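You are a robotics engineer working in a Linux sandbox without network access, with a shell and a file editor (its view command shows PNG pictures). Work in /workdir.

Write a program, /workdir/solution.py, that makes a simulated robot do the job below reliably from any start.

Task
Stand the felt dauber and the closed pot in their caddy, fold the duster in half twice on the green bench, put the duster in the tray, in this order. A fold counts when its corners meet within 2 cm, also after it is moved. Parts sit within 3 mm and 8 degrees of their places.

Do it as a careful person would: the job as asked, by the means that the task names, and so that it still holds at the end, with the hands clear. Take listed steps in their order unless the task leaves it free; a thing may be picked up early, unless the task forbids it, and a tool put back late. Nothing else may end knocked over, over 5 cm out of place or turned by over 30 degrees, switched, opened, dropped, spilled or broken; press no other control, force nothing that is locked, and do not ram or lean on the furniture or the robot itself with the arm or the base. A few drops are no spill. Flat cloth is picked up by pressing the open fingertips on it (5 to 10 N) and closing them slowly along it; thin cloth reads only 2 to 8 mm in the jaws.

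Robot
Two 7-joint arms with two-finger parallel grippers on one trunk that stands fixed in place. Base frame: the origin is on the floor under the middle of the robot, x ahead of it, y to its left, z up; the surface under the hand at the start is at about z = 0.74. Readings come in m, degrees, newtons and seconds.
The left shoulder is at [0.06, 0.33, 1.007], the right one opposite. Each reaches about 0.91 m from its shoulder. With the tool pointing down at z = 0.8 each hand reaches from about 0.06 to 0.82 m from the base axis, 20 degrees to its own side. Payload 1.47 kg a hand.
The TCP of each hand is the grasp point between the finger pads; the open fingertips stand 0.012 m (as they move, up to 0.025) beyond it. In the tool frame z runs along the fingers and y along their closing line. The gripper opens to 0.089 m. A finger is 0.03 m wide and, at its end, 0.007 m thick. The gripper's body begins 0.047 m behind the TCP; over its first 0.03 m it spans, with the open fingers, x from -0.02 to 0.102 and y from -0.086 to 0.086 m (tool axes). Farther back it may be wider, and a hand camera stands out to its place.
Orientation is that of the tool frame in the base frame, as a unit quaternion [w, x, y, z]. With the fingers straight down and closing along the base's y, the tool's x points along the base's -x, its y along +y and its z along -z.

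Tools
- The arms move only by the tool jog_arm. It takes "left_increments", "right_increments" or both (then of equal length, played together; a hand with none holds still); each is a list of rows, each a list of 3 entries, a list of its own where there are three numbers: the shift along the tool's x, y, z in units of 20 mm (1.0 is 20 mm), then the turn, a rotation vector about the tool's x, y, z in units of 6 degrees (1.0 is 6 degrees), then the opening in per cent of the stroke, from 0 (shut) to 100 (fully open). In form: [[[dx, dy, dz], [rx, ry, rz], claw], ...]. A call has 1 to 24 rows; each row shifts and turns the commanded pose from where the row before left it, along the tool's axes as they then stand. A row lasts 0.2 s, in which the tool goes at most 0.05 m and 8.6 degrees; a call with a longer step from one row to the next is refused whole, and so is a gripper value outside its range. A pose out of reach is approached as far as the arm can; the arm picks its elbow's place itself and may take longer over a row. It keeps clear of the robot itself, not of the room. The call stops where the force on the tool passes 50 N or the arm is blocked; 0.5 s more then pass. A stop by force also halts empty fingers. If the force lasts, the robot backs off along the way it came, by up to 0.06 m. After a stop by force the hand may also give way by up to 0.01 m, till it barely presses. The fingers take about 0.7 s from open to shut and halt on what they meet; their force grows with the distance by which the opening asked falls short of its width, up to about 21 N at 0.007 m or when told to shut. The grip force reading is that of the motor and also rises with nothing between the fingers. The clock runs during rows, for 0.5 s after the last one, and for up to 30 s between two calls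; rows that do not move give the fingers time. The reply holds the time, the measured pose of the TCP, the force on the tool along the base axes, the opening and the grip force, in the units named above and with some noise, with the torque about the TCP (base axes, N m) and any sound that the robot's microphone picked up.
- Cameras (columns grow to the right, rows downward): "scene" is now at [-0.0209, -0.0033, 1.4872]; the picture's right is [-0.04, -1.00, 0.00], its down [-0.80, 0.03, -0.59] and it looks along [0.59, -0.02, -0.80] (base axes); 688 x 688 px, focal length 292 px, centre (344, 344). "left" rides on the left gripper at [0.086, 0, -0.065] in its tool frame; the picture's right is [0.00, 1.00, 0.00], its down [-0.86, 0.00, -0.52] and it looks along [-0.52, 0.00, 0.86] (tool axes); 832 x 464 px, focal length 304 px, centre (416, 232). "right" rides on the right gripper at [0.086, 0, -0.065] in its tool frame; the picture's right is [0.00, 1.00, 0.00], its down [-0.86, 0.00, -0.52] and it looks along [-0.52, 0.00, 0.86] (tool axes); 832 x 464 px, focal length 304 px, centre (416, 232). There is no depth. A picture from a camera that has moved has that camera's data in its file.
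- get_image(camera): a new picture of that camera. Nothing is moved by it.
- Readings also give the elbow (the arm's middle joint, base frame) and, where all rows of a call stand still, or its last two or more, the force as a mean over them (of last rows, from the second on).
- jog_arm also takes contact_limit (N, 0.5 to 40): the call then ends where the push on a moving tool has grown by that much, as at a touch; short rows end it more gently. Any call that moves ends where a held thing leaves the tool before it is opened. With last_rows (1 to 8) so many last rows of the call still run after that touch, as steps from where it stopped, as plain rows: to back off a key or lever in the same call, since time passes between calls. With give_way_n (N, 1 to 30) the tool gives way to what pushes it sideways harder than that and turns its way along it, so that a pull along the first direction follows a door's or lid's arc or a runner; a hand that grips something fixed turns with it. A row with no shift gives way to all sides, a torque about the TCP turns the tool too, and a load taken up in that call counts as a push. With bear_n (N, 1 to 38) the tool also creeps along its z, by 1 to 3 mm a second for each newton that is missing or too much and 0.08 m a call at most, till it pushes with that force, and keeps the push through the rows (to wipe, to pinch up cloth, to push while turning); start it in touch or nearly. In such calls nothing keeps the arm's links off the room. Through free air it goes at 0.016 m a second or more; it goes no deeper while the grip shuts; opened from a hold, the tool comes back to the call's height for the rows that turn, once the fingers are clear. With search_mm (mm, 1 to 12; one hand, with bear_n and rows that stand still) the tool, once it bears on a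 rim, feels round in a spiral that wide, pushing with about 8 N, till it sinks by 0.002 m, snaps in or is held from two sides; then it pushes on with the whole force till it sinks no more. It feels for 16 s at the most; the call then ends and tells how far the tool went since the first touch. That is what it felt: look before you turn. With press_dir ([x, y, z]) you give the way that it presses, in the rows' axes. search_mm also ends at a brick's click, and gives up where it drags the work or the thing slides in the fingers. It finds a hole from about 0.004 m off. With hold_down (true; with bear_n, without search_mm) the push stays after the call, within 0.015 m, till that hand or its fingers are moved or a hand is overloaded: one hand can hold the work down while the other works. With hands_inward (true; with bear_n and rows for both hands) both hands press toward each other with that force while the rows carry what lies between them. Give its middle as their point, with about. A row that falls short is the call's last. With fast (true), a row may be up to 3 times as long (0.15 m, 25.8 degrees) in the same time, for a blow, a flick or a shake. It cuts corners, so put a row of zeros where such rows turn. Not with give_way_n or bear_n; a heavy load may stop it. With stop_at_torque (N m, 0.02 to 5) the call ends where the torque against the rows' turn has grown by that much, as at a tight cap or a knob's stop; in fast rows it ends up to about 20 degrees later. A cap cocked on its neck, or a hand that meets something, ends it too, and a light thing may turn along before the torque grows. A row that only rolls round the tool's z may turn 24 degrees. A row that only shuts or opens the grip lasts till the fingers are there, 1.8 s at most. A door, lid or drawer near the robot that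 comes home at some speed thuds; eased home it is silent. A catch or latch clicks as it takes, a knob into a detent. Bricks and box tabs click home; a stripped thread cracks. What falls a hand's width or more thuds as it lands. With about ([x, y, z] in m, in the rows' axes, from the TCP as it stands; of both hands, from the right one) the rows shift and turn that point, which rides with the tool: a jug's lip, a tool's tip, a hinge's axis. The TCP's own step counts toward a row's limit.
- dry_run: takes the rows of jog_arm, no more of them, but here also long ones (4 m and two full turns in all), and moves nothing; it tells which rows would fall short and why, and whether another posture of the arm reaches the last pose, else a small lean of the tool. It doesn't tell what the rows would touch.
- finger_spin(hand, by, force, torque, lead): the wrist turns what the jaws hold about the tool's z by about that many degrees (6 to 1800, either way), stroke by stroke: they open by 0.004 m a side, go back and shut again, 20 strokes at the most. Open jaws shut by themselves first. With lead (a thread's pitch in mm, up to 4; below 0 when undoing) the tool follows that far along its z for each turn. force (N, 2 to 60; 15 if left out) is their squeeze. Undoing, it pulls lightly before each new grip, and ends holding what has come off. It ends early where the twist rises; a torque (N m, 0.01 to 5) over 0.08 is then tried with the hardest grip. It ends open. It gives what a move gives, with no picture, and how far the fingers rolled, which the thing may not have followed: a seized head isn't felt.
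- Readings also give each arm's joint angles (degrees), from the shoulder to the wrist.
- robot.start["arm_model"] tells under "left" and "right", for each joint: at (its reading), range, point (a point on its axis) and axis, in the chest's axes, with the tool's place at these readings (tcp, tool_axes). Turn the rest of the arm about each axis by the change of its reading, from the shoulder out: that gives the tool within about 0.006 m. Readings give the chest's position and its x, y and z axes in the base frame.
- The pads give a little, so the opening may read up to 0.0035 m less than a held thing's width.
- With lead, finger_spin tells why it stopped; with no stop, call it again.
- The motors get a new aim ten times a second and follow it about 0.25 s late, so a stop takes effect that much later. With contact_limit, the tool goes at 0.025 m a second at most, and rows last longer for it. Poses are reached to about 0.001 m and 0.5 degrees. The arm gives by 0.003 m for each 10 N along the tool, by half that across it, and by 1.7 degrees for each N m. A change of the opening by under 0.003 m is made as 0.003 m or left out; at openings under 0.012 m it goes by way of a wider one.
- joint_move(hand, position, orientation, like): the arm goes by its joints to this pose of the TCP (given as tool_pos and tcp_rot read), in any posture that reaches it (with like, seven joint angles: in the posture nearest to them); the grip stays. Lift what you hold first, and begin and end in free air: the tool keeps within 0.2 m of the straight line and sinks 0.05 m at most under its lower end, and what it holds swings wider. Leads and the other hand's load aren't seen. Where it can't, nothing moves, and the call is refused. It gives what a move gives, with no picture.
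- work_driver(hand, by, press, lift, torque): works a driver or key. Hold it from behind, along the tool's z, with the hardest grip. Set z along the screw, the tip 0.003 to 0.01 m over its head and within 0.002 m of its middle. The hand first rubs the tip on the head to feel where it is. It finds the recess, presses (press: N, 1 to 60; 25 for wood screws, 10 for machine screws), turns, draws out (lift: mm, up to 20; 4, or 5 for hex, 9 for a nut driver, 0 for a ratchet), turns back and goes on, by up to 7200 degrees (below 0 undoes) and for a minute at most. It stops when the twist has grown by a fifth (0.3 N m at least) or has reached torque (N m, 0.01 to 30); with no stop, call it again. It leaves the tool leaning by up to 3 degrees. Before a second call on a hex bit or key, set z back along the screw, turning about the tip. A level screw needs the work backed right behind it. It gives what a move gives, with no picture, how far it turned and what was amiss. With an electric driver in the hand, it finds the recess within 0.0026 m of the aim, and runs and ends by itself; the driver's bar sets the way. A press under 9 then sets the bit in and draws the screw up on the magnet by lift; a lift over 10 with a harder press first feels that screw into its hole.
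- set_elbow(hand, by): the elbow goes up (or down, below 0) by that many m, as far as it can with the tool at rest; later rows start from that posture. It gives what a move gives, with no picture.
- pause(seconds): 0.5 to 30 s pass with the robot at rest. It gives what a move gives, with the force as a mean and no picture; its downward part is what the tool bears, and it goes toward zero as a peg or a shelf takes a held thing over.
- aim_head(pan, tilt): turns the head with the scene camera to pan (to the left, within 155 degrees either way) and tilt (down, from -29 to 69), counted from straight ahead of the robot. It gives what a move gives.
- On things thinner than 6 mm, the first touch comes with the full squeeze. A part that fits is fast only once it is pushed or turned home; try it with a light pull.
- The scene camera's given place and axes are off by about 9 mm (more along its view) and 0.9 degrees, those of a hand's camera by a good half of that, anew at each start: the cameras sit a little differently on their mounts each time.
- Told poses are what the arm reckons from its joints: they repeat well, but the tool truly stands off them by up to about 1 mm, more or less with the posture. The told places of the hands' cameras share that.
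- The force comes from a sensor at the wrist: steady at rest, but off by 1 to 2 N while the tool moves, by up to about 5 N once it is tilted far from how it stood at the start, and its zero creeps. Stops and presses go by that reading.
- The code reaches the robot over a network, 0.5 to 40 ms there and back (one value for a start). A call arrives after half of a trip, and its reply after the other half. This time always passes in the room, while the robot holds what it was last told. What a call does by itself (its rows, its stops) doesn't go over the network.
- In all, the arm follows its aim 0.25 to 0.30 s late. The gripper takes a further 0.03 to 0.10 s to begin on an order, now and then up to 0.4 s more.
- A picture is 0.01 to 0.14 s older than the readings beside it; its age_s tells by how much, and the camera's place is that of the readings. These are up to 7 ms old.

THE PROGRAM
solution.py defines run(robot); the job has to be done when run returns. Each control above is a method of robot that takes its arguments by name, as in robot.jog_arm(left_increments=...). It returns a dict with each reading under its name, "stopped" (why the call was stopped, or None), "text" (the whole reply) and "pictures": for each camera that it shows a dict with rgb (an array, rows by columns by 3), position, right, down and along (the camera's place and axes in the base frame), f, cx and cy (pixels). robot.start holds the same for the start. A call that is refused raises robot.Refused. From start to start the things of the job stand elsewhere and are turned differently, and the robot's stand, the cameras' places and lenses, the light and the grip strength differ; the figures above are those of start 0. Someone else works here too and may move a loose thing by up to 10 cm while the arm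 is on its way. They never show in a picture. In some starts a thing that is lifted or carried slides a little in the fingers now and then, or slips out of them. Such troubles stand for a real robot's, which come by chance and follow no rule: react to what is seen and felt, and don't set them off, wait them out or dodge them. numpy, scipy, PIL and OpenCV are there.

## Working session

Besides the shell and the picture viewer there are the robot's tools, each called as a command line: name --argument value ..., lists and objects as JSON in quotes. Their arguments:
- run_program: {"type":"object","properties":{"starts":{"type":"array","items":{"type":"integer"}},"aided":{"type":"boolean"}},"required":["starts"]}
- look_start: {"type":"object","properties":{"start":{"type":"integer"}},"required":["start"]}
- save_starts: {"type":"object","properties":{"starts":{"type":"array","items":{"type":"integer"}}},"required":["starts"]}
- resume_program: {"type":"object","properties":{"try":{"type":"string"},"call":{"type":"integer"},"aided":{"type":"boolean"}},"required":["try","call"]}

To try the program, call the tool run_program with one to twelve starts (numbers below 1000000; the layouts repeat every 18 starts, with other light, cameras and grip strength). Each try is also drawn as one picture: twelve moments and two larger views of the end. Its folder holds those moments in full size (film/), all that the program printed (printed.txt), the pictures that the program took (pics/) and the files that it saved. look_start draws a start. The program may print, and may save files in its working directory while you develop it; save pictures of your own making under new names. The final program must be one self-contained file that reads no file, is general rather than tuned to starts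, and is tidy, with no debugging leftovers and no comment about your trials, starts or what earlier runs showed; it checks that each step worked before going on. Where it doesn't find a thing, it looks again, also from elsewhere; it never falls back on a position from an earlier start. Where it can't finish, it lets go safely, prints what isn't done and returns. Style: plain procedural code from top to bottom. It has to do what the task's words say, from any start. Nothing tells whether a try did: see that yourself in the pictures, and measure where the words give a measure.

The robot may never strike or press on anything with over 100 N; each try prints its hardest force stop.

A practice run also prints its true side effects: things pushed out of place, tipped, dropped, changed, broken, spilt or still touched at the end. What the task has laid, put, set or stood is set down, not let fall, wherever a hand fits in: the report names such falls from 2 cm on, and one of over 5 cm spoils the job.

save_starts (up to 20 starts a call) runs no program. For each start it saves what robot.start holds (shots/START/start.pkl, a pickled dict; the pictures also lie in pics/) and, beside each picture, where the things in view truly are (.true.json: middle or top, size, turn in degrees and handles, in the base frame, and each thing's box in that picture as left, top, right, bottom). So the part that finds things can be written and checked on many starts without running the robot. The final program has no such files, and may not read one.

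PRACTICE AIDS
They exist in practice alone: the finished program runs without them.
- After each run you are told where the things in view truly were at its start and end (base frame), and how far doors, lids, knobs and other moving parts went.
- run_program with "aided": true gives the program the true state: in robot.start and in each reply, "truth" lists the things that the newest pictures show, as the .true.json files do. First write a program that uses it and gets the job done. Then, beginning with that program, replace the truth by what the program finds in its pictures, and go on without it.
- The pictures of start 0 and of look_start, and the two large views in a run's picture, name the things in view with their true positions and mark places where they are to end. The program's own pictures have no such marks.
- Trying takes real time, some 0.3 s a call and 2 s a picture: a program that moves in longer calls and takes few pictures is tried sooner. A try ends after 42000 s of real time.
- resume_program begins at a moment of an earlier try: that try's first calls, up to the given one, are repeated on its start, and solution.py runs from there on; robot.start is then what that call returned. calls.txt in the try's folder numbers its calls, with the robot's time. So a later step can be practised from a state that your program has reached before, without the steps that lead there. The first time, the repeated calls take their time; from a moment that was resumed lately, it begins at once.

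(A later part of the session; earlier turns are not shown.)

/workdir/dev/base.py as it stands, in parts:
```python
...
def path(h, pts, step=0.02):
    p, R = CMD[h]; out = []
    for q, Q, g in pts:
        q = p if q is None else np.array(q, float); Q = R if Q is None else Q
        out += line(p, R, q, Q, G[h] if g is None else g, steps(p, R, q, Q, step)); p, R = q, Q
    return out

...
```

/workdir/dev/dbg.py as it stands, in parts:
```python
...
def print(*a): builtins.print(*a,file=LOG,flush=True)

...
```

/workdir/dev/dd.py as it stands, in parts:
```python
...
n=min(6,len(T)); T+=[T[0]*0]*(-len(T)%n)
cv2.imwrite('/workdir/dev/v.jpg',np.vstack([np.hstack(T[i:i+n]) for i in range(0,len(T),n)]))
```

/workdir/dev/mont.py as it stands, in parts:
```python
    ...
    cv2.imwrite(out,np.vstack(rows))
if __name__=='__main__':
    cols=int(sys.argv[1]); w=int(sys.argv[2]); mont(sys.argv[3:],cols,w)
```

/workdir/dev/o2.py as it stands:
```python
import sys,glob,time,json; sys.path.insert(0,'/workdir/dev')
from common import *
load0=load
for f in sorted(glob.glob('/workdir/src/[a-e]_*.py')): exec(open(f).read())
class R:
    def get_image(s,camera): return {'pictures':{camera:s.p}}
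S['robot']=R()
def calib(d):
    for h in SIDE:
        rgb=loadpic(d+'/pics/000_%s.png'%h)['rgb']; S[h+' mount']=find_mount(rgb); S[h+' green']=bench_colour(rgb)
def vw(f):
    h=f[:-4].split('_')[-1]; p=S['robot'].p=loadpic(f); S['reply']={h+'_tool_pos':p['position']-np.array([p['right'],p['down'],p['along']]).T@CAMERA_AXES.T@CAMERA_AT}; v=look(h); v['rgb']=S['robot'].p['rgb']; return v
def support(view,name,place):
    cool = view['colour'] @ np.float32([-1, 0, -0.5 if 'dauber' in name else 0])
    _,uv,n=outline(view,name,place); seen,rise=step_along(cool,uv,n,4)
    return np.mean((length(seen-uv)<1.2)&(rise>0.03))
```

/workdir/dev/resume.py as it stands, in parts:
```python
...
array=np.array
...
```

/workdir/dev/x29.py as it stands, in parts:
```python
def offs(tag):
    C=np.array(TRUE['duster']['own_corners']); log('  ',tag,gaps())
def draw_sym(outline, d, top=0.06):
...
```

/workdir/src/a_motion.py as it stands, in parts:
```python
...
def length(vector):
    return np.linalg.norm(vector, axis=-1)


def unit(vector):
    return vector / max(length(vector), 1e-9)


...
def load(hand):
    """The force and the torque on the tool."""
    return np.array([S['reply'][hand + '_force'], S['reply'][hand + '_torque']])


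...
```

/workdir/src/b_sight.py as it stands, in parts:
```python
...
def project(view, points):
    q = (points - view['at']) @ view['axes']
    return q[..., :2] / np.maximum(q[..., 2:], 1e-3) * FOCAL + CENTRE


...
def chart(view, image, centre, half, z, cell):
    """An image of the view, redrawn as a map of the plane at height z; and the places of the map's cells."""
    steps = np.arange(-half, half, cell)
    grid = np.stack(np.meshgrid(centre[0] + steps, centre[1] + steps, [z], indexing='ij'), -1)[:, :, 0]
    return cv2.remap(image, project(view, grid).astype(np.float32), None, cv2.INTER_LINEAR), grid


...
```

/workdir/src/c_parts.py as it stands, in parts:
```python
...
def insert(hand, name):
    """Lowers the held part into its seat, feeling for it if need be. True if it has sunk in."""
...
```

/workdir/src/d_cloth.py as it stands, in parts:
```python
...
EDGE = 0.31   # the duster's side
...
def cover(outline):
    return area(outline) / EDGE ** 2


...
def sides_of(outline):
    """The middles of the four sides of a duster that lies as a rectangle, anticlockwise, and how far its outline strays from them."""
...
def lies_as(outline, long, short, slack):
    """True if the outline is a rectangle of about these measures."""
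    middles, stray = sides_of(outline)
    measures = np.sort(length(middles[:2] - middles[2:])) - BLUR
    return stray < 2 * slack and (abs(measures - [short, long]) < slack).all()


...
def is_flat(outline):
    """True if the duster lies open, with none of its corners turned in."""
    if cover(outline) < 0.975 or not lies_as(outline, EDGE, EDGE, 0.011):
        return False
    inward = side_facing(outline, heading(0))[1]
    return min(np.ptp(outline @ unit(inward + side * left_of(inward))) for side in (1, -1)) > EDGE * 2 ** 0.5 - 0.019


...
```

```bash
cd /workdir/src; cat a_motion.py; sed -n 1,110p b_sight.py
```

```text
"""Stands the dauber and the closed pot in their caddy, folds the duster twice and lays it in the tray.

A pose is [x, y, z, yaw, lean x, lean y, opening]: the TCP in metres, the turn of the hand about the upright
and the lean of its fingertips in degrees, and the opening in per cent.
"""
import cv2
import numpy as np
from scipy.ndimage import gaussian_filter1d, minimum_filter1d
from scipy.optimize import least_squares
from scipy.spatial.transform import Rotation as Rot

BENCH = 0.74     # height of the bench
TIP = 0.025      # from the TCP to the tips of the shut fingers
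STROKE = 0.0888  # full opening of the fingers
SIDE = {'left': 1, 'right': -1}
OTHER = {'left': 'right', 'right': 'left'}
S = {}    # the robot, its last reply and what has been measured
AIM = {}  # the commanded pose of each hand
AT = {}   # where each rigid thing was last seen


def heading(degrees):
    return np.array([np.cos(np.radians(degrees)), np.sin(np.radians(degrees))])


def bearing(vector):
    return np.degrees(np.arctan2(vector[1], vector[0]))


def length(vector):
    return np.linalg.norm(vector, axis=-1)


def unit(vector):
    return vector / max(length(vector), 1e-9)


def left_of(vector):
    return np.array([-vector[1], vector[0]])


def nearest(angle, wanted, period=360):
    return wanted + (angle - wanted + period / 2) % period - period / 2


# ---------------------------------------------------------------- moving

def pos(hand):
    return np.array(S['reply'][hand + '_tool_pos'], float)


def width(hand):
    return S['reply'][hand + '_grip_width']


def load(hand):
    """The force and the torque on the tool."""
    return np.array([S['reply'][hand + '_force'], S['reply'][hand + '_torque']])


def frame(pose):
    """The tool's axes in a pose."""
    lean = Rot.from_rotvec(np.radians([pose[5], -pose[4], 0]))
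    return (lean * Rot.from_euler('z', pose[3], degrees=True)).as_matrix() @ np.diag([-1., 1, -1])


def measured(hand):
    """The pose that the readings tell."""
    w, x, y, z = S['reply'][hand + '_tcp_rot']
    axes = Rot.from_quat([x, y, z, w]).as_matrix()
    lean = np.degrees(np.arccos(np.clip(-axes[2, 2], -1, 1))) * unit(axes[:2, 2])
    upright = Rot.from_rotvec(np.radians([-lean[1], lean[0], 0])).as_matrix() @ axes
    return np.r_[pos(hand), nearest(bearing(-upright[:, 0]), AIM[hand][3]), lean, AIM[hand][6]]


def pose_of(hand, xy=None, z=None, yaw=None, lean=None, grip=None):
    """The hand's commanded pose with some entries changed."""
    pose = AIM[hand].copy()
    for value, entry in ((xy, slice(0, 2)), (z, 2), (yaw, 3), (lean, slice(4, 6)), (grip, 6)):
        if value is not None:
            pose[entry] = value
    return pose


def shoulder(hand):
    return S['chest'] + S['model'][hand]['point'][0]


def wrist_ray(hand, pose):
    return pose[:3] - 0.247 * frame(pose)[:, 2] - shoulder(hand)


def in_reach(hand, pose):
    return 0.235 < length(wrist_ray(hand, pose)) < 0.705


def leaned(hand, pose, line=None):
    """The pose with as much added lean as brings it within reach; if a line is given, along that line only."""
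    pose, away = pose.copy(), unit((pose[:3] - shoulder(hand))[:2])
    if line is not None:
        away = line * np.sign(line @ away)
    while not in_reach(hand, pose) and length(pose[4:6]) < 45:
        pose[4:6] += away * np.sign(length(wrist_ray(hand, pose)) - 0.5)
    return pose


def forward(hand, joints):
    """Elbow, TCP and tool axes at these joint angles."""
    model = S['model'][hand]
    turns = Rot.from_rotvec(np.array(model['axis']) * np.radians(joints - model['at'])[:, None]).as_matrix()
    axes, shift, points = np.eye(3), S['chest'], []
    for turn, point in zip(turns, np.array(model['point'])):
        points.append(axes @ point + shift)
        shift = shift + axes @ (point - turn @ point)
        axes = axes @ turn
    return points[3], axes @ model['tcp'] + shift, axes @ np.array(model['tool_axes']).T


def posture(hand, pose):
    """Joint angles that reach the pose with the elbow swung outward, or None."""
    side, wanted, ray = SIDE[hand], frame(pose), unit(wrist_ray(hand, pose))
    outward = unit(side * np.cross([0, 0, 1], ray))
    normal = heading(-30) @ [outward, side * np.cross(ray, outward)]

    def miss(joints):
        elbow, tcp, axes = forward(hand, joints)
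        return np.r_[tcp - pose[:3], 0.3 * Rot.from_matrix(wanted.T @ axes).as_rotvec(), 0.05 * (elbow - shoulder(hand)) @ normal]

    limits = np.array(S['model'][hand]['range']) + [6, -6]
    limits[1, 0] = 0
    guess = [-side * bearing(ray) - 60, 40, 70, 120, -35, 55, side * (pose[3] - bearing(ray)) - 155]
    solved = least_squares(miss, np.clip(guess, limits[:, 0] + 1, limits[:, 1] - 1), bounds=limits.T, x_scale=50, max_nfev=60)
    return solved.x if length(solved.fun[:6]) < 0.001 else None


def swing(hand, pose):
    """Moves by the joints into a roomy posture. True if that was possible."""
    joints = posture(hand, pose)
    if joints is None:
        return False
    x, y, z, w = Rot.from_matrix(frame(pose)).as_quat()
    try:
        S['reply'] = S['robot'].joint_move(hand=hand, position=pose[:3].tolist(), orientation=[w, x, y, z], like=joints.tolist())
    except S['robot'].Refused:
        return False
    AIM[hand] = np.r_[pose[:6], AIM[hand][6]]
    if S['reply']['stopped']:
        AIM[hand] = measured(hand)
    return not S['reply']['stopped']


def play(paths, **options):
    """Runs equally long lists of poses, one row each. True if they were run to the end."""
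    for first in range(0, len(next(iter(paths.values()))), 24):
        rows = {hand + '_increments': [] for hand in paths}
        for hand, poses in paths.items():
            for pose in poses[first:first + 24]:
                back = frame(AIM[hand]).T
                shift = back @ (pose[:3] - AIM[hand][:3]) / 0.02
                turn = np.degrees(Rot.from_matrix(back @ frame(pose)).as_rotvec()) / 6
                rows[hand + '_increments'].append([shift.tolist(), turn.tolist(), float(np.clip(pose[6], 0, 100))])
                AIM[hand] = pose
        S['reply'] = S['robot'].jog_arm(**rows, **options)
        cut = S['reply']['stopped'] or 'out of reach' in S['reply']['text']
        for hand in paths:
            if cut or 'bear_n' in options or length(pos(hand) - AIM[hand][:3]) > 0.015:
                AIM[hand] = measured(hand)
        if cut:
            return False
    return True


def travel(ways, step=0.035, rest=0, **options):
    """Takes one hand, or both in step, through their lists of poses."""
    paths = {hand: [AIM[hand]] for hand in ways}
    for goals in zip(*ways.values()):
        changes = [goal - paths[hand][-1] for hand, goal in zip(ways, goals)]
        count = max(max(length(d[:3]) / step, (abs(d[3]) + length(d[4:6])) / 8, 1) for d in changes)
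        for hand, goal in zip(ways, goals):
            paths[hand] += list(np.linspace(paths[hand][-1], goal, int(np.ceil(count - 1e-6)) + 1)[1:])
    return play({hand: path[1:] + [path[-1]] * rest for hand, path in paths.items()}, **options)


def move(hand, xy=None, z=None, yaw=None, lean=None, grip=None, **options):
    return travel({hand: [pose_of(hand, xy, z, yaw, lean, grip)]}, **options)


def rise(hand, z):
    """Lifts a hand that is lower than z. A stop that letting go has caused is passed over."""
    for _ in range(2):
        if AIM[hand][2] < z - 0.005:
            travel({hand: [leaned(hand, pose_of(hand, z=z))]})


def hover(hand, xy, z, yaw, grip=None, lean=(0, 0)):
    """Takes an empty hand over everything on the bench to a pose. True if it got there."""
    goal = leaned(hand, pose_of(hand, xy, z, yaw, lean, grip))
    far = length(goal[:2] - AIM[hand][:2]) > 0.2 or abs(yaw - AIM[hand][3]) > 40
    level = max(z, 0.98 if far else 0.85)
    rise(hand, level)
    above = leaned(hand, pose_of(hand, xy, level, yaw, lean, grip))
    if far:
        swing(hand, above)
    return travel({hand: [above, goal]}) or travel({hand: [above, goal]})


def park(hand):
    """Takes a hand out of the other one's way, sideways at first where the two are close."""
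    spot, gap = np.array([0.42, SIDE[hand] * 0.56]), (AIM[hand] - AIM[OTHER[hand]])[:2]
    if length(AIM[hand][:2] - spot) > 0.02:
        if length(gap) < 0.26:
            travel({hand: [leaned(hand, pose_of(hand, AIM[OTHER[hand]][:2] + 0.28 * unit(gap), max(AIM[hand][2], 0.88)))]})
        hover(hand, spot, 1.06, 270 if hand == 'left' else -150, 100)


# ---------------------------------------------------------------- seeing

FOCAL, CENTRE = 303.6, np.array([415.5, 231.5])
CAMERA_AT = np.array([0.086, 0, -0.0645])
CAMERA_AXES = Rot.from_euler('y', -31.13, degrees=True).as_matrix() @ np.array([[0., -1, 0], [1, 0, 0], [0, 0, 1]])
# Edges of an open finger in the tool frame (mm): from, to, samples, side that is brighter.
FINGER_EDGES = [((16.25, -51.25, 9), (16.25, -51.25, -3), 8, -1), ((8.4, -58.1, -8), (8.4, -58.1, -23), 12, -1),
                ((15.57, -51, 10.29), (15.57, -48, 10.29), 5, 1), ((11, -44.4, 10.75), (-8, -44.4, 10.75), 10, 1),
                ((-14.28, -44.4, 5), (-14.28, -44.4, -21), 16, 1)]
# Colours as log(red / green), log(blue / green), log(green), less those of the green bench; and their spread.
CLAY = (0.60, -0.21, -0.15), (0.13, 0.13, 0.45)
WAX = (0.30, -0.38, 0.40), (0.10, 0.15, 0.35)
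PALE = (0.24, -0.09, 0.45), (0.08, 0.10, 0.35)
WALNUT = (0.37, -0.03, -0.40), (0.10, 0.10, 0.35)
BEECH = (0.37, -0.19, 0.30), (0.09, 0.10, 0.40)
GREEN = (0, 0, 0), (0.08, 0.10, 0.80)


def turned(profile):
    """Points on a turned part with this profile (height, radius in mm)."""
    a = np.linspace(0, 2 * np.pi, 48, endpoint=False)
    return np.vstack([np.c_[r * np.cos(a), r * np.sin(a), 0 * a + h] for h, r in profile]) / 1000


def block(length, breadth, height):
    """Points along the edges of a block that stands on the origin."""
    t = np.linspace(-0.46, 0.46, 20)
    edges = [np.c_[t, 0 * t + s] for s in (-0.5, 0.5)] + [np.c_[0 * t + s, t] for s in (-0.5, 0.5)]
    return np.vstack([np.c_[edge * [length, breadth], 0 * t + h] for edge in edges for h in (0, height)])


DAUBER = turned([(0, 10.5), (2, 12), (12.5, 12), (48, 10), (51, 8.5), (54, 5)])
# For each thing: its shape, its colour, its size across and the turn after which it looks the same.
THINGS = {'dauber': (DAUBER, PALE, 0.024, 0),
          'lying dauber': (DAUBER[:, [2, 1, 0]] + [-0.027, 0, 0.011], PALE, 0.024, 360),
          'pot': (turned([(0, 23.5), (1, 24.5), (37, 24.5), (38, 23.7)]), CLAY, 0.049, 0),
          'lid': (turned([(0, 28), (12, 28), (15, 24), (30, 9)]), CLAY, 0.056, 0),
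          'caddy': (block(0.135, 0.068, 0.016), WALNUT, 0.07, 180),
          'tray': (block(0.21, 0.21, 0.03), BEECH, 0.19, 90)}
# Where the foot of each part belongs, in the caddy's axes.
SEATS = {'dauber': (0.043, 0, 0.004), 'pot': (-0.0276, 0, 0.004), 'lid': (-0.0276, 0, 0.034)}
HOLE = 0.012  # depth of the caddy's holes


def sample(image, uv):
    uv = np.asarray(uv, np.float32)
    flat = uv.reshape(-1, uv.shape[-2], 2)
    return cv2.remap(image, flat, None, cv2.INTER_LINEAR, borderMode=cv2.BORDER_REPLICATE).reshape(uv.shape[:-1] + image.shape[2:])


def project(view, points):
    q = (points - view['at']) @ view['axes']
    return q[..., :2] / np.maximum(q[..., 2:], 1e-3) * FOCAL + CENTRE


def step_along(image, uv, normals, reach):
    """Where the image rises most steeply along each normal, and by how much."""
    s = np.arange(-reach, reach + 0.01, 0.25)
    line = uv[:, None] + normals[:, None] * s[:, None]
    rise = sample(image, line + 0.75 * normals[:, None]) - sample(image, line - 0.75 * normals[:, None])
    i, k = np.arange(len(uv)), np.clip(rise.argmax(1), 1, len(s) - 2)
    a, b, c = rise[i, k - 1], rise[i, k], rise[i, k + 1]
    return uv + normals * (s[k] + np.clip((a - c) / np.minimum(a - 2 * b + c, -1e-9) / 8, -0.25, 0.25))[:, None], b


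def mounted(mount):
    return {'at': CAMERA_AT + mount[:3], 'axes': Rot.from_rotvec(mount[3:]).as_matrix() @ CAMERA_AXES}


def find_mount(rgb):
    """How a hand camera truly sits on its gripper, from where it sees the open fingers."""
    lines = [(np.linspace(a, b, n) * [1, s, 1] / 1000, s * side) for s in (1, -1) for a, b, n, side in FINGER_EDGES]
    points = np.vstack([line for line, _ in lines])
    ahead = np.vstack([line + side * (line[1] - line[0]) / 4 for line, side in lines])

    def edges(mount):
        uv = project(mounted(mount), points)
        along = project(mounted(mount), ahead) - uv
        return uv, along[:, ::-1] * [1, -1] / np.linalg.norm(along, axis=1, keepdims=True)

    grey = cv2.GaussianBlur(rgb.astype(np.float32).mean(2), (0, 0), 0.8)
    soft = np.log(cv2.GaussianBlur(grey, (0, 0), 1.2) + 10)
    shifts = np.stack(np.meshgrid(*[np.arange(-0.016, 0.0161, 0.001)] * 3), -1).reshape(-1, 3)
    normals, scores = edges(np.zeros(6))[1], []
    for part in np.array_split(shifts, 4):
        uv = project(mounted(np.zeros(6)), points - part[:, None])
        scores.extend(np.clip(sample(soft, uv + 2.5 * normals) - sample(soft, uv - 2.5 * normals), -0.3, 0.3).mean(1))
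    mount = np.r_[shifts[np.argmax(scores)], 0, 0, 0]
    for reach in (5, 3, 2):
        uv, normals = edges(mount)
        seen, rise = step_along(grey, uv, normals, reach)
        miss = lambda m: np.r_[np.clip(rise / 8, 0, 1) * ((project(mounted(m), points) - seen) * normals).sum(1), 49 * m[3:]]
        mount = least_squares(miss, mount, loss='cauchy', f_scale=0.4, x_scale=[0.001] * 3 + [0.003] * 3).x
    return mount


def colours(rgb):
    log = np.log(cv2.GaussianBlur(rgb.astype(np.float32), (0, 0), 1.0) + 4)
    return np.dstack([log[..., 0] - log[..., 1], log[..., 2] - log[..., 1], log[..., 1]])


def like(colour, kind):
    return np.exp(-0.5 * (((colour - np.float32(kind[0])) / np.float32(kind[1])) ** 2).sum(-1))


def bench_colour(rgb):
    """The commonest colour among the least red ones."""
    pixels = colours(rgb)[::4, ::4].reshape(-1, 3)
```

```bash
cd /workdir; ls runs/101_*/ | head -30; ls dev; cat dev/tidy.py; sed -n 110,135p src/b_sight.py; df -h . | tail -1; nproc
```

```text
runs/101_start108/:
calls.txt
data.pkl
dbg.jpg
film
film.png
log.txt
pics
printed.txt
solution.py

runs/101_start109/:
calls.txt
close.pkl
data.pkl
dbg.jpg
film
film.png
log.txt
pics
printed.txt
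solution.py

runs/101_start110/:
calls.txt
close.pkl
data.pkl
dbg.jpg
film
film.png
b1.py
b2.py
b3.py
base.py
base_old.py
cal1.py
cal2.py
cal3.py
cal4.py
cal5.py
col1.py
common.py
cr.py
cu.py
dbg.py
dd.py
dust0.png
dust1.png
e1.py
e10.py
e11.py
e12.py
e13.py
e14.py
e15.py
e16.py
e17.py
e18.py
e19.py
e2.py
e20.py
e21.py
e3.py
e4.py
e5.py
e6.py
e7.py
e8.py
e9.py
ed.py
geo1.py
geo2.py
l.sh
lay.py
lg.sh
ls.py
mk.sh
model.py
mont.py
motion.py
o2.py
of.py
off.py
rep.py
resume.py
scenes0.png
scenes1.png
sight.py
sn.py
sq1.py
sq2.py
sq3.py
sq4.py
sq5.py
t1.py
t2.py
t3.py
t4.py
t5.py
t6.py
t7.py
t8.py
t9.py
tidy.py
tl.py
tm.py
v.jpg
v.png
x1.py
x10.py
x11.py
x12.py
x13.py
x14.py
x15.py
x16.py
x17.py
x18.py
x19.py
x2.py
x20.py
x21.py
x22.py
x23.py
x24.py
x25.py
x26.py
x26b.py
x27.py
x28.py
x29.py
x3.py
x30.py
x31.py
x4.py
x5.py
x6.py
x7.py
x8.py
x9.py
xb.py
xc.py
xs.py
y1.py
import re,glob
for f in glob.glob('/workdir/src/[a-e]_*.py'):
    s=open(f).read(); open(f,'w').write(re.sub(r'\n{4,}','\n\n\n',s))
    pixels = colours(rgb)[::4, ::4].reshape(-1, 3)
    colour = np.median(pixels[pixels[:, 0] < np.percentile(pixels[:, 0], 10)], 0)
    for _ in range(3):
        colour = np.median(pixels[like(pixels - colour, GREEN) > 0.5], 0)
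    return colour


def look(hand):
    """A new view from the hand's camera: its place, its axes and its colours."""
    picture = S['robot'].get_image(camera=hand)['pictures'][hand]
    tool = np.array([picture['right'], picture['down'], picture['along']]).T @ CAMERA_AXES.T
    camera = mounted(S[hand + ' mount'])
    return {'at': pos(hand) + tool @ camera['at'], 'axes': tool @ camera['axes'],
            'colour': colours(picture['rgb']) - S[hand + ' green']}


def chart(view, image, centre, half, z, cell):
    """An image of the view, redrawn as a map of the plane at height z; and the places of the map's cells."""
    steps = np.arange(-half, half, cell)
    grid = np.stack(np.meshgrid(centre[0] + steps, centre[1] + steps, [z], indexing='ij'), -1)[:, :, 0]
    return cv2.remap(image, project(view, grid).astype(np.float32), None, cv2.INTER_LINEAR), grid


def placed(points, place):
    """A place is [x, y, z of the foot, turn]."""
    c, s = heading(place[3])
/dev/vda        252G  4.8G   77G   6% /
2
```

```bash
cd /workdir; cat > dev/cv.py <<'EOF'
import sys,glob,pickle,numpy as np,cv2
sys.path.insert(0,'/workdir/dev')
src=''.join(open(f).read() for f in sorted(glob.glob('/workdir/src/[a-e]_*.py'))); G={}; exec(src,G); globals().update({k:v for k,v in G.items() if not k.startswith('__')})
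def gap(t):
    C=np.array(t['own_corners']); return max(np.linalg.norm(C[i]-C[j]) for i in range(4) for j in range(4))*1000
def load_all(pat):
    out=[]
    for f in sorted(glob.glob(pat)):
        for k,d in enumerate(pickle.load(open(f,'rb'))):
            d['name']=f.split('start')[1].split('/')[0]+':%d'%k; out.append(d)
    return out
if __name__=='__main__':
    D=load_all('/workdir/runs/%s_*/close.pkl'%sys.argv[1]); print(len(D))
    a,b=int(sys.argv[2]),int(sys.argv[3]); T=[]
    for d in D[a:b]:
        v=d['view']; C=np.array(d['truth']['own_corners']); uv=project(v,C); c=uv.mean(0).astype(int)
        x0,y0=np.clip(c[0]-130,0,832-260),np.clip(c[1]-130,0,464-200)
        im=cv2.resize(d['rgb'][y0:y0+200,x0:x0+260,::-1],None,fx=1.5,fy=1.5,interpolation=cv2.INTER_CUBIC)
        for k,q in enumerate(uv): cv2.circle(im,tuple(((q-[x0,y0])*1.5).astype(int).tolist()),3,(255,0,0),1)
        cv2.putText(im,'%s gap%.0f old%.0f,%.0f'%(d['name'],gap(d['truth']),*(1000*d['old'])),(4,16),0,0.5,(0,0,255),1); T.append(im)
    T+=[np.zeros_like(T[0])]*(-len(T)%4)
    cv2.imwrite('/workdir/dev/v.jpg',np.vstack([np.hstack(T[k:k+4]) for k in range(0,len(T),4)]))
EOF
python3 dev/cv.py 101 0 16
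```

```text
39
```

View /workdir/dev/v.jpg

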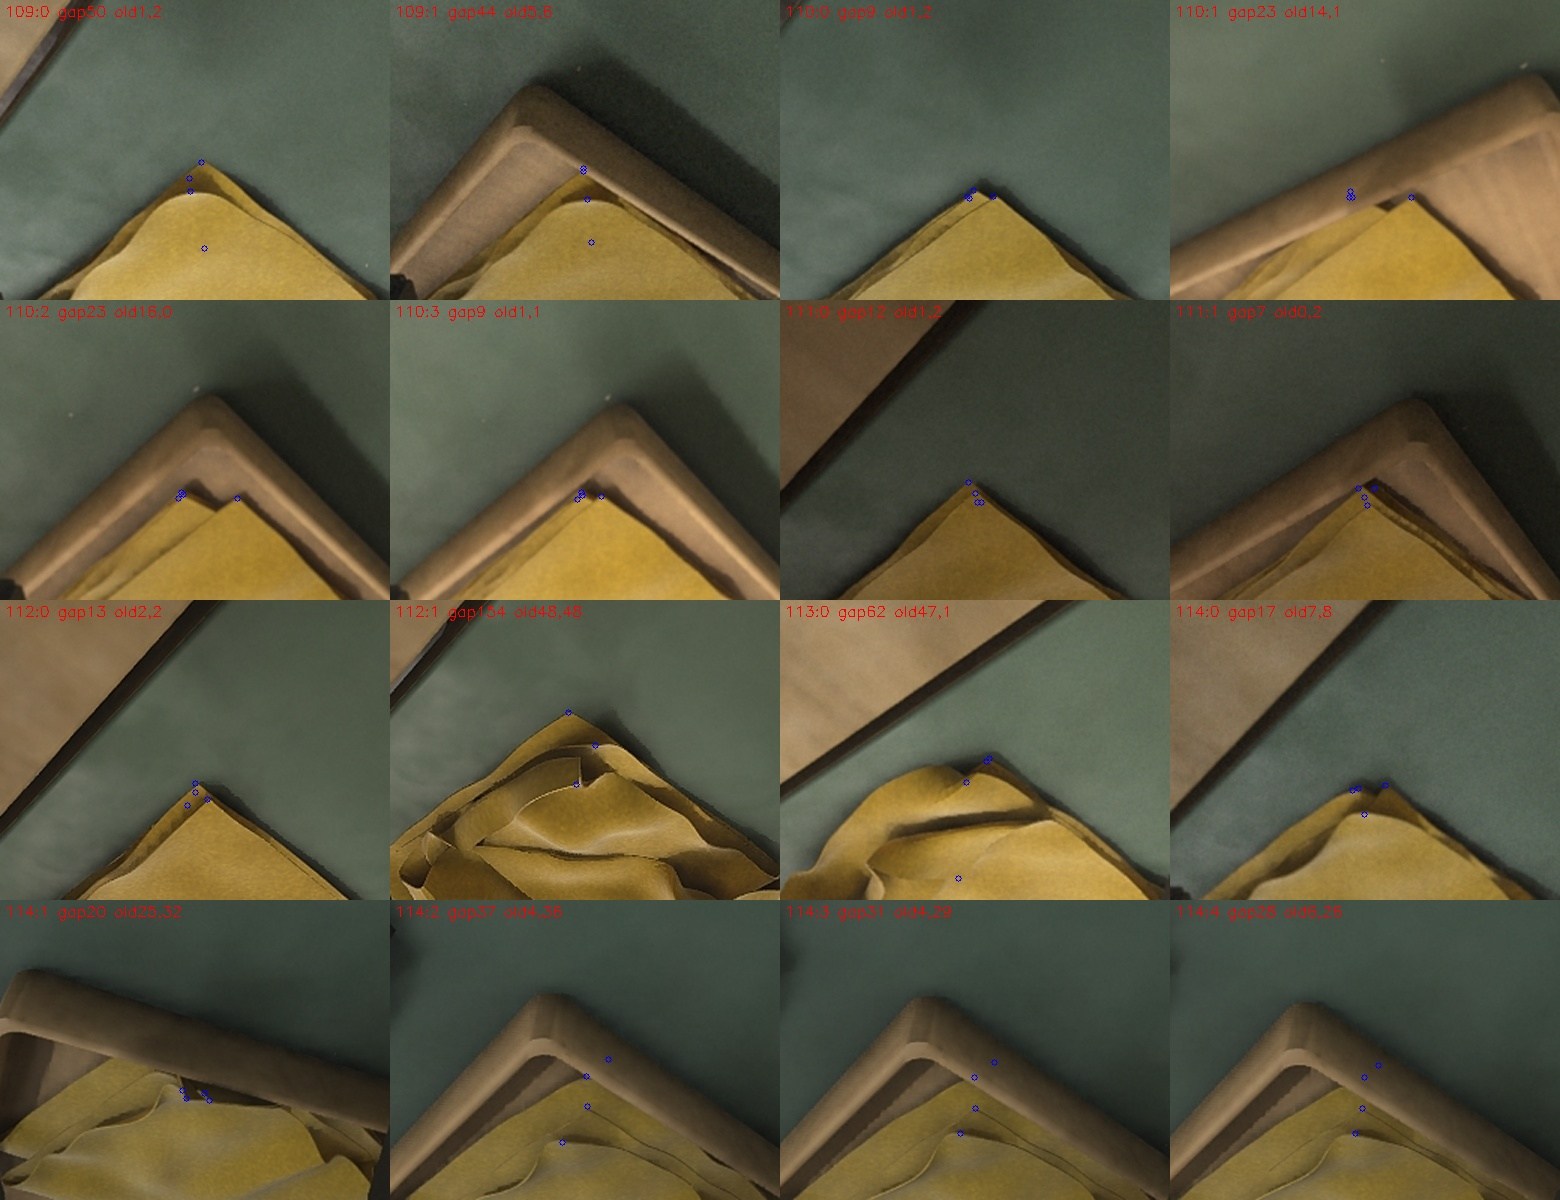

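```bash
cd /workdir; python3 dev/cv.py 101 16 39
```

```text
39
```

View /workdir/dev/v.jpg

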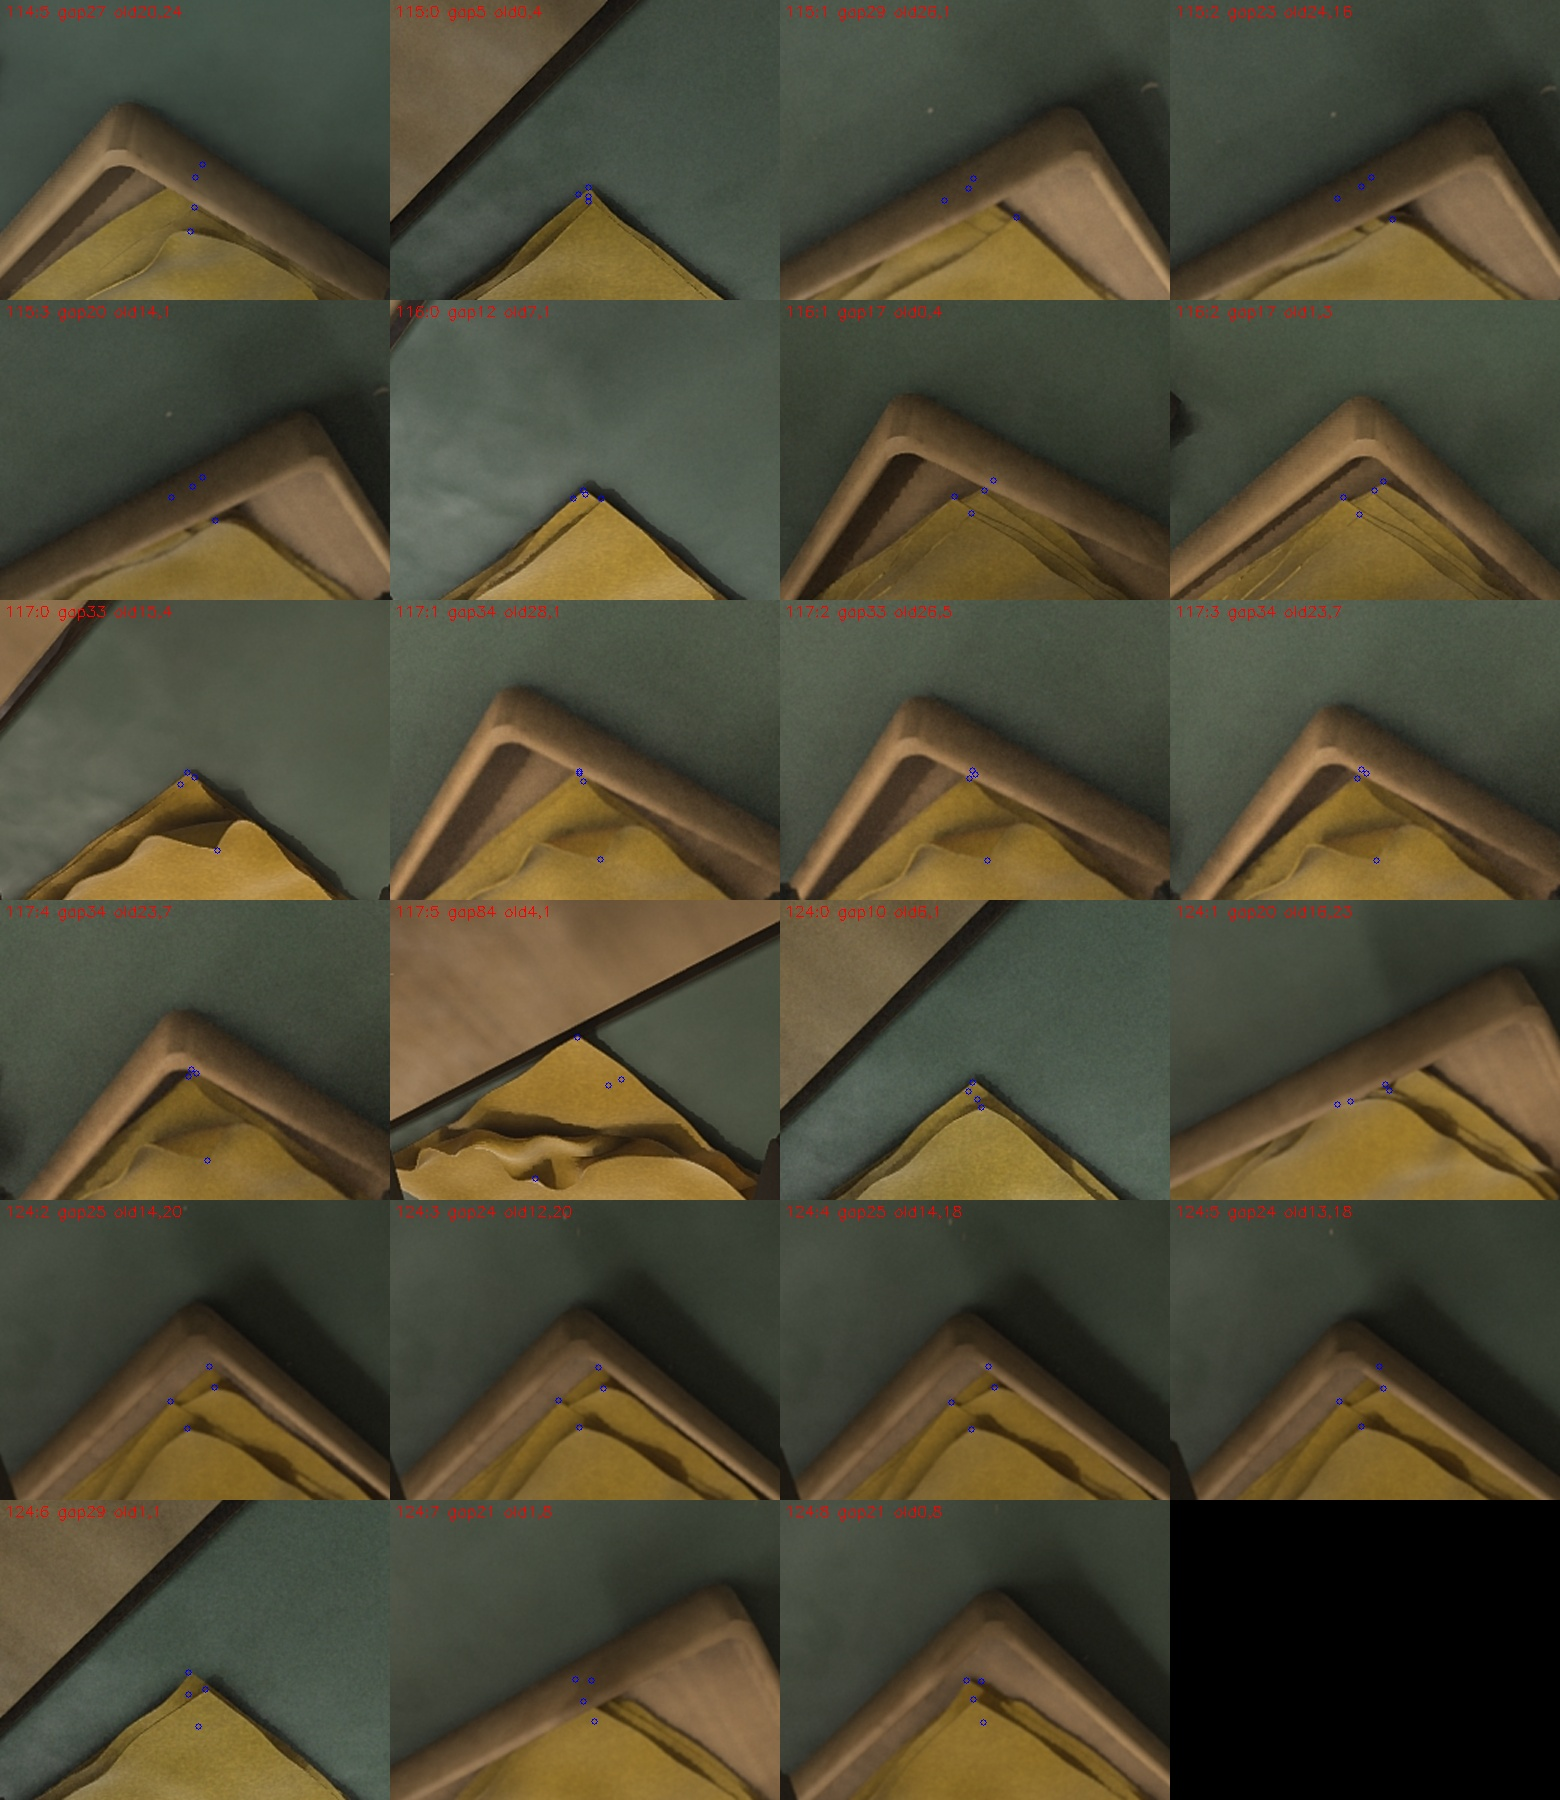

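```bash
cd /workdir; cat > dev/fc.py <<'EOF'
import sys; sys.path.insert(0,'/workdir/dev')
from cv import *
def ears(o):
    m=sides_of(o)[0]; c=m.mean(0); out=[]
    for k in range(4):
        q=m[k]+m[k-1]-c; u=unit(q-c); out.append((q,(q-c)@u-((o-c)@u).max()))
    return out
T=[]
for run in sys.argv[1:]:
  for d in load_all('/workdir/runs/%s*/data.pkl'%run):
    o=d['outline']; t=d['truth']
    if t is None or cover(o)<0.93 or not lies_as(o,EDGE,EDGE,0.013): continue
    C=np.array(t['own_corners']); s=''
    for q,e in ears(o):
        k=np.argmin(length(C[:,:2]-q)); s+=' | c%d e%2.0f t%2.0f z%2.0f'%(k,e*1000,length(C[k,:2]-q)*1000,C[k,2]*1000-740)
    print(d['name'],'F' if is_flat(o) else '-','%.2f'%cover(o),s)
EOF
python3 dev/fc.py 101 087
```

```text
108:7 F 1.02  | c0 e17 t18 z 1 | c3 e 3 t 1 z 3 | c2 e 1 t 7 z 9 | c1 e 2 t 4 z 6
109:6 - 1.00  | c0 e 2 t 1 z 1 | c3 e28 t50 z 1 | c2 e-2 t 4 z 9 | c1 e 3 t 3 z 1
109:10 - 1.02  | c1 e 5 t 9 z 1 | c0 e 1 t 4 z 1 | c3 e26 t51 z 1 | c2 e 3 t 7 z10
109:11 - 1.02  | c0 e 2 t 2 z 1 | c3 e27 t50 z 1 | c2 e 4 t 8 z10 | c1 e 5 t 7 z 1
109:13 - 1.03  | c0 e 3 t 1 z 1 | c3 e27 t50 z 1 | c2 e 4 t 9 z10 | c1 e 5 t 6 z 1
109:14 F 1.02  | c2 e 1 t 4 z 6 | c1 e 7 t 4 z 1 | c0 e 4 t 6 z 1 | c3 e17 t31 z 1
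110:4 F 1.01  | c3 e 4 t 4 z 1 | c2 e10 t10 z 1 | c1 e11 t12 z 1 | c0 e 2 t 2 z 1
111:2 F 1.01  | c0 e-1 t 2 z 1 | c3 e 1 t 5 z 2 | c2 e 7 t10 z 9 | c1 e 7 t10 z 2
112:7 - 0.99  | c1 e 2 t 2 z 7 | c0 e 9 t14 z 1 | c3 e 3 t 4 z 2 | c2 e 1 t 8 z 1
112:8 F 1.01  | c1 e10 t 9 z 7 | c0 e14 t29 z 1 | c3 e 2 t 2 z 3 | c2 e 3 t 4 z 1
112:22 F 0.99  | c1 e 9 t 5 z 2 | c0 e-0 t 4 z 1 | c3 e 5 t10 z13 | c2 e11 t15 z18
113:3 - 0.97  | c3 e 6 t13 z 3 | c2 e 8 t18 z15 | c1 e 0 t 1 z11 | c0 e-5 t 8 z 1
113:4 F 1.00  | c3 e 3 t 6 z 2 | c2 e 7 t14 z 9 | c1 e-1 t 2 z12 | c0 e-1 t 3 z 1
114:4 F 0.98  | c3 e 5 t 7 z 4 | c2 e-2 t 4 z 4 | c1 e10 t13 z 3 | c0 e 1 t 2 z 1
114:10 F 1.01  | c2 e-2 t 2 z 7 | c1 e 2 t 4 z 9 | c0 e 4 t 7 z 9 | c3 e 7 t13 z 5
114:24 F 1.00  | c2 e 6 t 6 z 6 | c1 e 6 t12 z 6 | c0 e 3 t 5 z 7 | c3 e 4 t 5 z 8
115:3 F 0.98  | c0 e-0 t 9 z 1 | c3 e 2 t 3 z 4 | c2 e 6 t10 z 1 | c1 e 9 t 9 z14
116:3 F 0.99  | c3 e 1 t 6 z 0 | c2 e 8 t 6 z 1 | c1 e 7 t 7 z 3 | c0 e 2 t 4 z-9
117:5 F 1.01  | c1 e17 t32 z15 | c0 e 2 t 9 z15 | c3 e 1 t 2 z 2 | c2 e 6 t 9 z 1
117:21 F 0.99  | c0 e 6 t 2 z 1 | c1 e 7 t 4 z 1 | c2 e 0 t 3 z 1 | c3 e 7 t 6 z 1
124:3 F 1.01  | c0 e 2 t 1 z 2 | c3 e 2 t 3 z 1 | c2 e 8 t11 z 4 | c1 e 2 t 2 z 1
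124:18 - 0.98  | c0 e 1 t 3 z 8 | c3 e21 t38 z 1 | c2 e 3 t14 z 3 | c1 e 3 t 0 z 1
124:19 - 0.99  | c1 e 4 t 4 z 1 | c0 e-1 t 1 z 7 | c3 e21 t36 z 1 | c2 e 4 t14 z 3
124:20 - 0.99  | c0 e 1 t 1 z 7 | c3 e21 t40 z 1 | c2 e 3 t11 z 3 | c1 e 2 t 4 z 1
124:21 - 1.01  | c1 e 5 t 6 z 1 | c0 e-3 t 9 z 5 | c3 e17 t28 z 1 | c2 e 3 t 5 z 3
124:22 F 1.02  | c1 e 1 t 3 z 1 | c0 e-2 t 4 z 4 | c3 e18 t29 z 1 | c2 e 5 t 9 z 3
85:14 F 1.04  | c0 e 3 t 2 z 1 | c3 e 4 t 2 z 1 | c2 e 4 t 5 z 1 | c1 e 6 t 5 z 1
86:3 F 1.00  | c3 e 5 t 1 z 2 | c2 e10 t11 z 3 | c1 e 6 t 5 z 1 | c0 e 0 t 2 z 1
87:6 F 1.00  | c0 e 6 t 7 z 1 | c3 e 1 t 4 z 1 | c2 e 7 t 6 z 1 | c1 e 8 t10 z 8
88:4 F 1.01  | c3 e 2 t 5 z 1 | c2 e 8 t 8 z 6 | c1 e 1 t 1 z 1 | c0 e 3 t 4 z 4
89:5 F 1.00  | c3 e 8 t 4 z 1 | c2 e 5 t 3 z 1 | c1 e 5 t 5 z 1 | c0 e-2 t 6 z 1
89:14 F 1.00  | c3 e 7 t 3 z 1 | c0 e 3 t 2 z 1 | c1 e11 t10 z 1 | c2 e 0 t 1 z 5
90:10 F 1.01  | c0 e15 t34 z 1 | c3 e 2 t 2 z 3 | c2 e 4 t 6 z 5 | c1 e 3 t 3 z 1
91:5 F 0.98  | c3 e 0 t 4 z 6 | c2 e 4 t14 z 1 | c1 e 3 t13 z 1 | c0 e-1 t 4 z 1
92:5 F 1.00  | c0 e 4 t 3 z 1 | c3 e 0 t 5 z 1 | c2 e 7 t 4 z 1 | c1 e 1 t 4 z 2
93:4 F 1.01  | c3 e19 t29 z 1 | c2 e 8 t 5 z 1 | c1 e 2 t 4 z11 | c0 e 2 t 3 z 1
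94:3 F 0.98  | c0 e 6 t 4 z 1 | c3 e-1 t 6 z 1 | c2 e 2 t 6 z 8 | c1 e 9 t13 z24
96:5 F 1.00  | c3 e 0 t 4 z 8 | c2 e 0 t 5 z 7 | c1 e 1 t 0 z 2 | c0 e 5 t 5 z 1
98:4 F 1.01  | c0 e 1 t 2 z 1 | c3 e 2 t 5 z 1 | c2 e 5 t 5 z 1 | c1 e-0 t 2 z 7
```

```bash
cd /workdir; cat > dev/fz.py <<'EOF'
import sys; sys.path.insert(0,'/workdir/dev')
from cv import *
T=[]
for a in sys.argv[1:]:
    run,st,k,c=a.split(':'); d=pickle.load(open(glob.glob('/workdir/runs/%s*%s/data.pkl'%(run,st))[0],'rb'))[int(k)]
    C=np.array(d['truth']['own_corners']); q=C[int(c)]
    im=np.ascontiguousarray(chart(d['view'],d['rgb'],q[:2],0.075,0.742,0.0005)[0][:300,:300][::-1,::-1,::-1])
    cv2.circle(im,(150,150),3,(255,0,0),1); cv2.putText(im,a,(4,16),0,0.5,(0,0,255),1); T.append(im)
T+=[np.zeros_like(T[0])]*(-len(T)%5)
cv2.imwrite('/workdir/dev/v.jpg',np.vstack([np.hstack(T[k:k+5]) for k in range(0,len(T),5)]))
EOF
python3 dev/fz.py 101:108:7:0 101:109:6:3 101:109:10:3 101:109:14:3 101:112:8:0 101:117:5:1 101:124:18:3 101:124:22:3 087:90:10:0 087:93:4:3; cat dev/resume.py dev/xs.py; cat dev/x31.py
```

```text
# resume.py RUN K EXPERIMENT : builds a solution.py that goes on from the K-th look at the duster
from o2 import *
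import pickle,re,os,base64
run_,k,exp=sys.argv[1],int(sys.argv[2]),sys.argv[3]
d='/workdir/runs/'+run_; D=pickle.load(open(d+'/data.pkl','rb'))[k]
if 'S' in D: st=D['S']; aim=D['AIM']
else:
    calib(d); s0,_=load0(int(run_.split('start')[1])%18); AT.update(D['AT']); S['corner']=D['corner']; mark_out()
    st={k:v for k,v in S.items() if k!='robot'}; st.update(model=s0['arm_model'],chest=np.array(s0['chest position']),trailing=np.zeros(2))
    aim={'left':np.r_[S['patch']+[0,0.09],1.12,270,0,0,100],'right':np.array([0.42,-0.56,1.06,-150,0,0,100])}
st['in vain']=[]
def plain(v): return {k:plain(x) for k,x in v.items()} if isinstance(v,dict) else ('np',v.tolist()) if isinstance(v,np.ndarray) else v
code='''
array=np.array
def _un(v): return {k:_un(x) for k,x in v.items()} if isinstance(v,dict) else np.array(v[1]) if isinstance(v,tuple) and v[0]=='np' else v
def _run(robot):
    S.update(_un(%r)); AT.update(_un(%r)); AIM.update(_un(%r)); S['robot']=robot; S['reply']=robot.pause(seconds=0.5)
    experiment()
'''%(plain(st),plain(D['AT']),plain(aim))
open('/workdir/solution.py','w').write(''.join(open(f).read() for f in sorted(glob.glob('/workdir/src/[a-ez]_*.py')))+code+open('/workdir/dev/'+exp).read())
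compile(open('/workdir/solution.py').read(),'s','exec')
print([l[:60] for l in open(d+'/calls.txt') if 'get_image' in l and abs(float(re.findall(r'[\d.]+',l)[1])-D['time'])<1.5])
SN=[]
def snap(hand,tag):
    p=S['robot'].get_image(camera=hand)['pictures'][hand]['rgb']
    im=cv2.convertScaleAbs(cv2.resize(np.ascontiguousarray(p[224:444,266:566,::-1]),(375,275)),alpha=1.4); cv2.putText(im,tag+' w%.1f'%(1000*width(hand)),(4,16),0,0.55,(255,255,255),1); SN.append(im)
    r=SN+[im*0]*(-len(SN)%4); cv2.imwrite('snap.jpg',np.vstack([np.hstack(r[k:k+4]) for k in range(0,len(r),4)]))
    log('  ',tag,'z%.1f'%(pos(hand)[2]*1000-765),'w%.1f'%(1000*width(hand)),load(hand).round(2).tolist(),gaps().split(' top')[0])
def experiment():
    o=see_both(AT['tray'][:2]); c,out=closed_corner(o); m=sides_of(o)[0].mean(0); corner=2*m-c; V=[]
    for aside,z,lean,back in ((0,0.83,0,0.0),(0,0.82,25,0.0),(-45,0.82,25,0),(45,0.82,25,0),(0,0.86,25,0.02),(180,0.83,0,0)):
        w=heading(bearing(out)+aside); yaw=nearest(bearing(w),-150)
        hover('right',corner+(back-0.035*(lean>0))*w,z,yaw,100,lean*w); v=look('right')
        px=project(v,np.r_[corner+0.01*out,BENCH+0.008][None])[0].astype(int); p=np.pad(S['pic']['rgb'],((100,100),(100,100),(0,0)))[px[1]+20:px[1]+180,px[0]+20:px[0]+180,::-1]
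        V.append(cv2.resize(np.ascontiguousarray(p),(480,480),interpolation=cv2.INTER_CUBIC)); log(aside,px,AIM['right'].round(2))
    cv2.imwrite('snap.jpg',np.vstack([np.hstack(V[:3]),np.hstack(V[3:])]))
```

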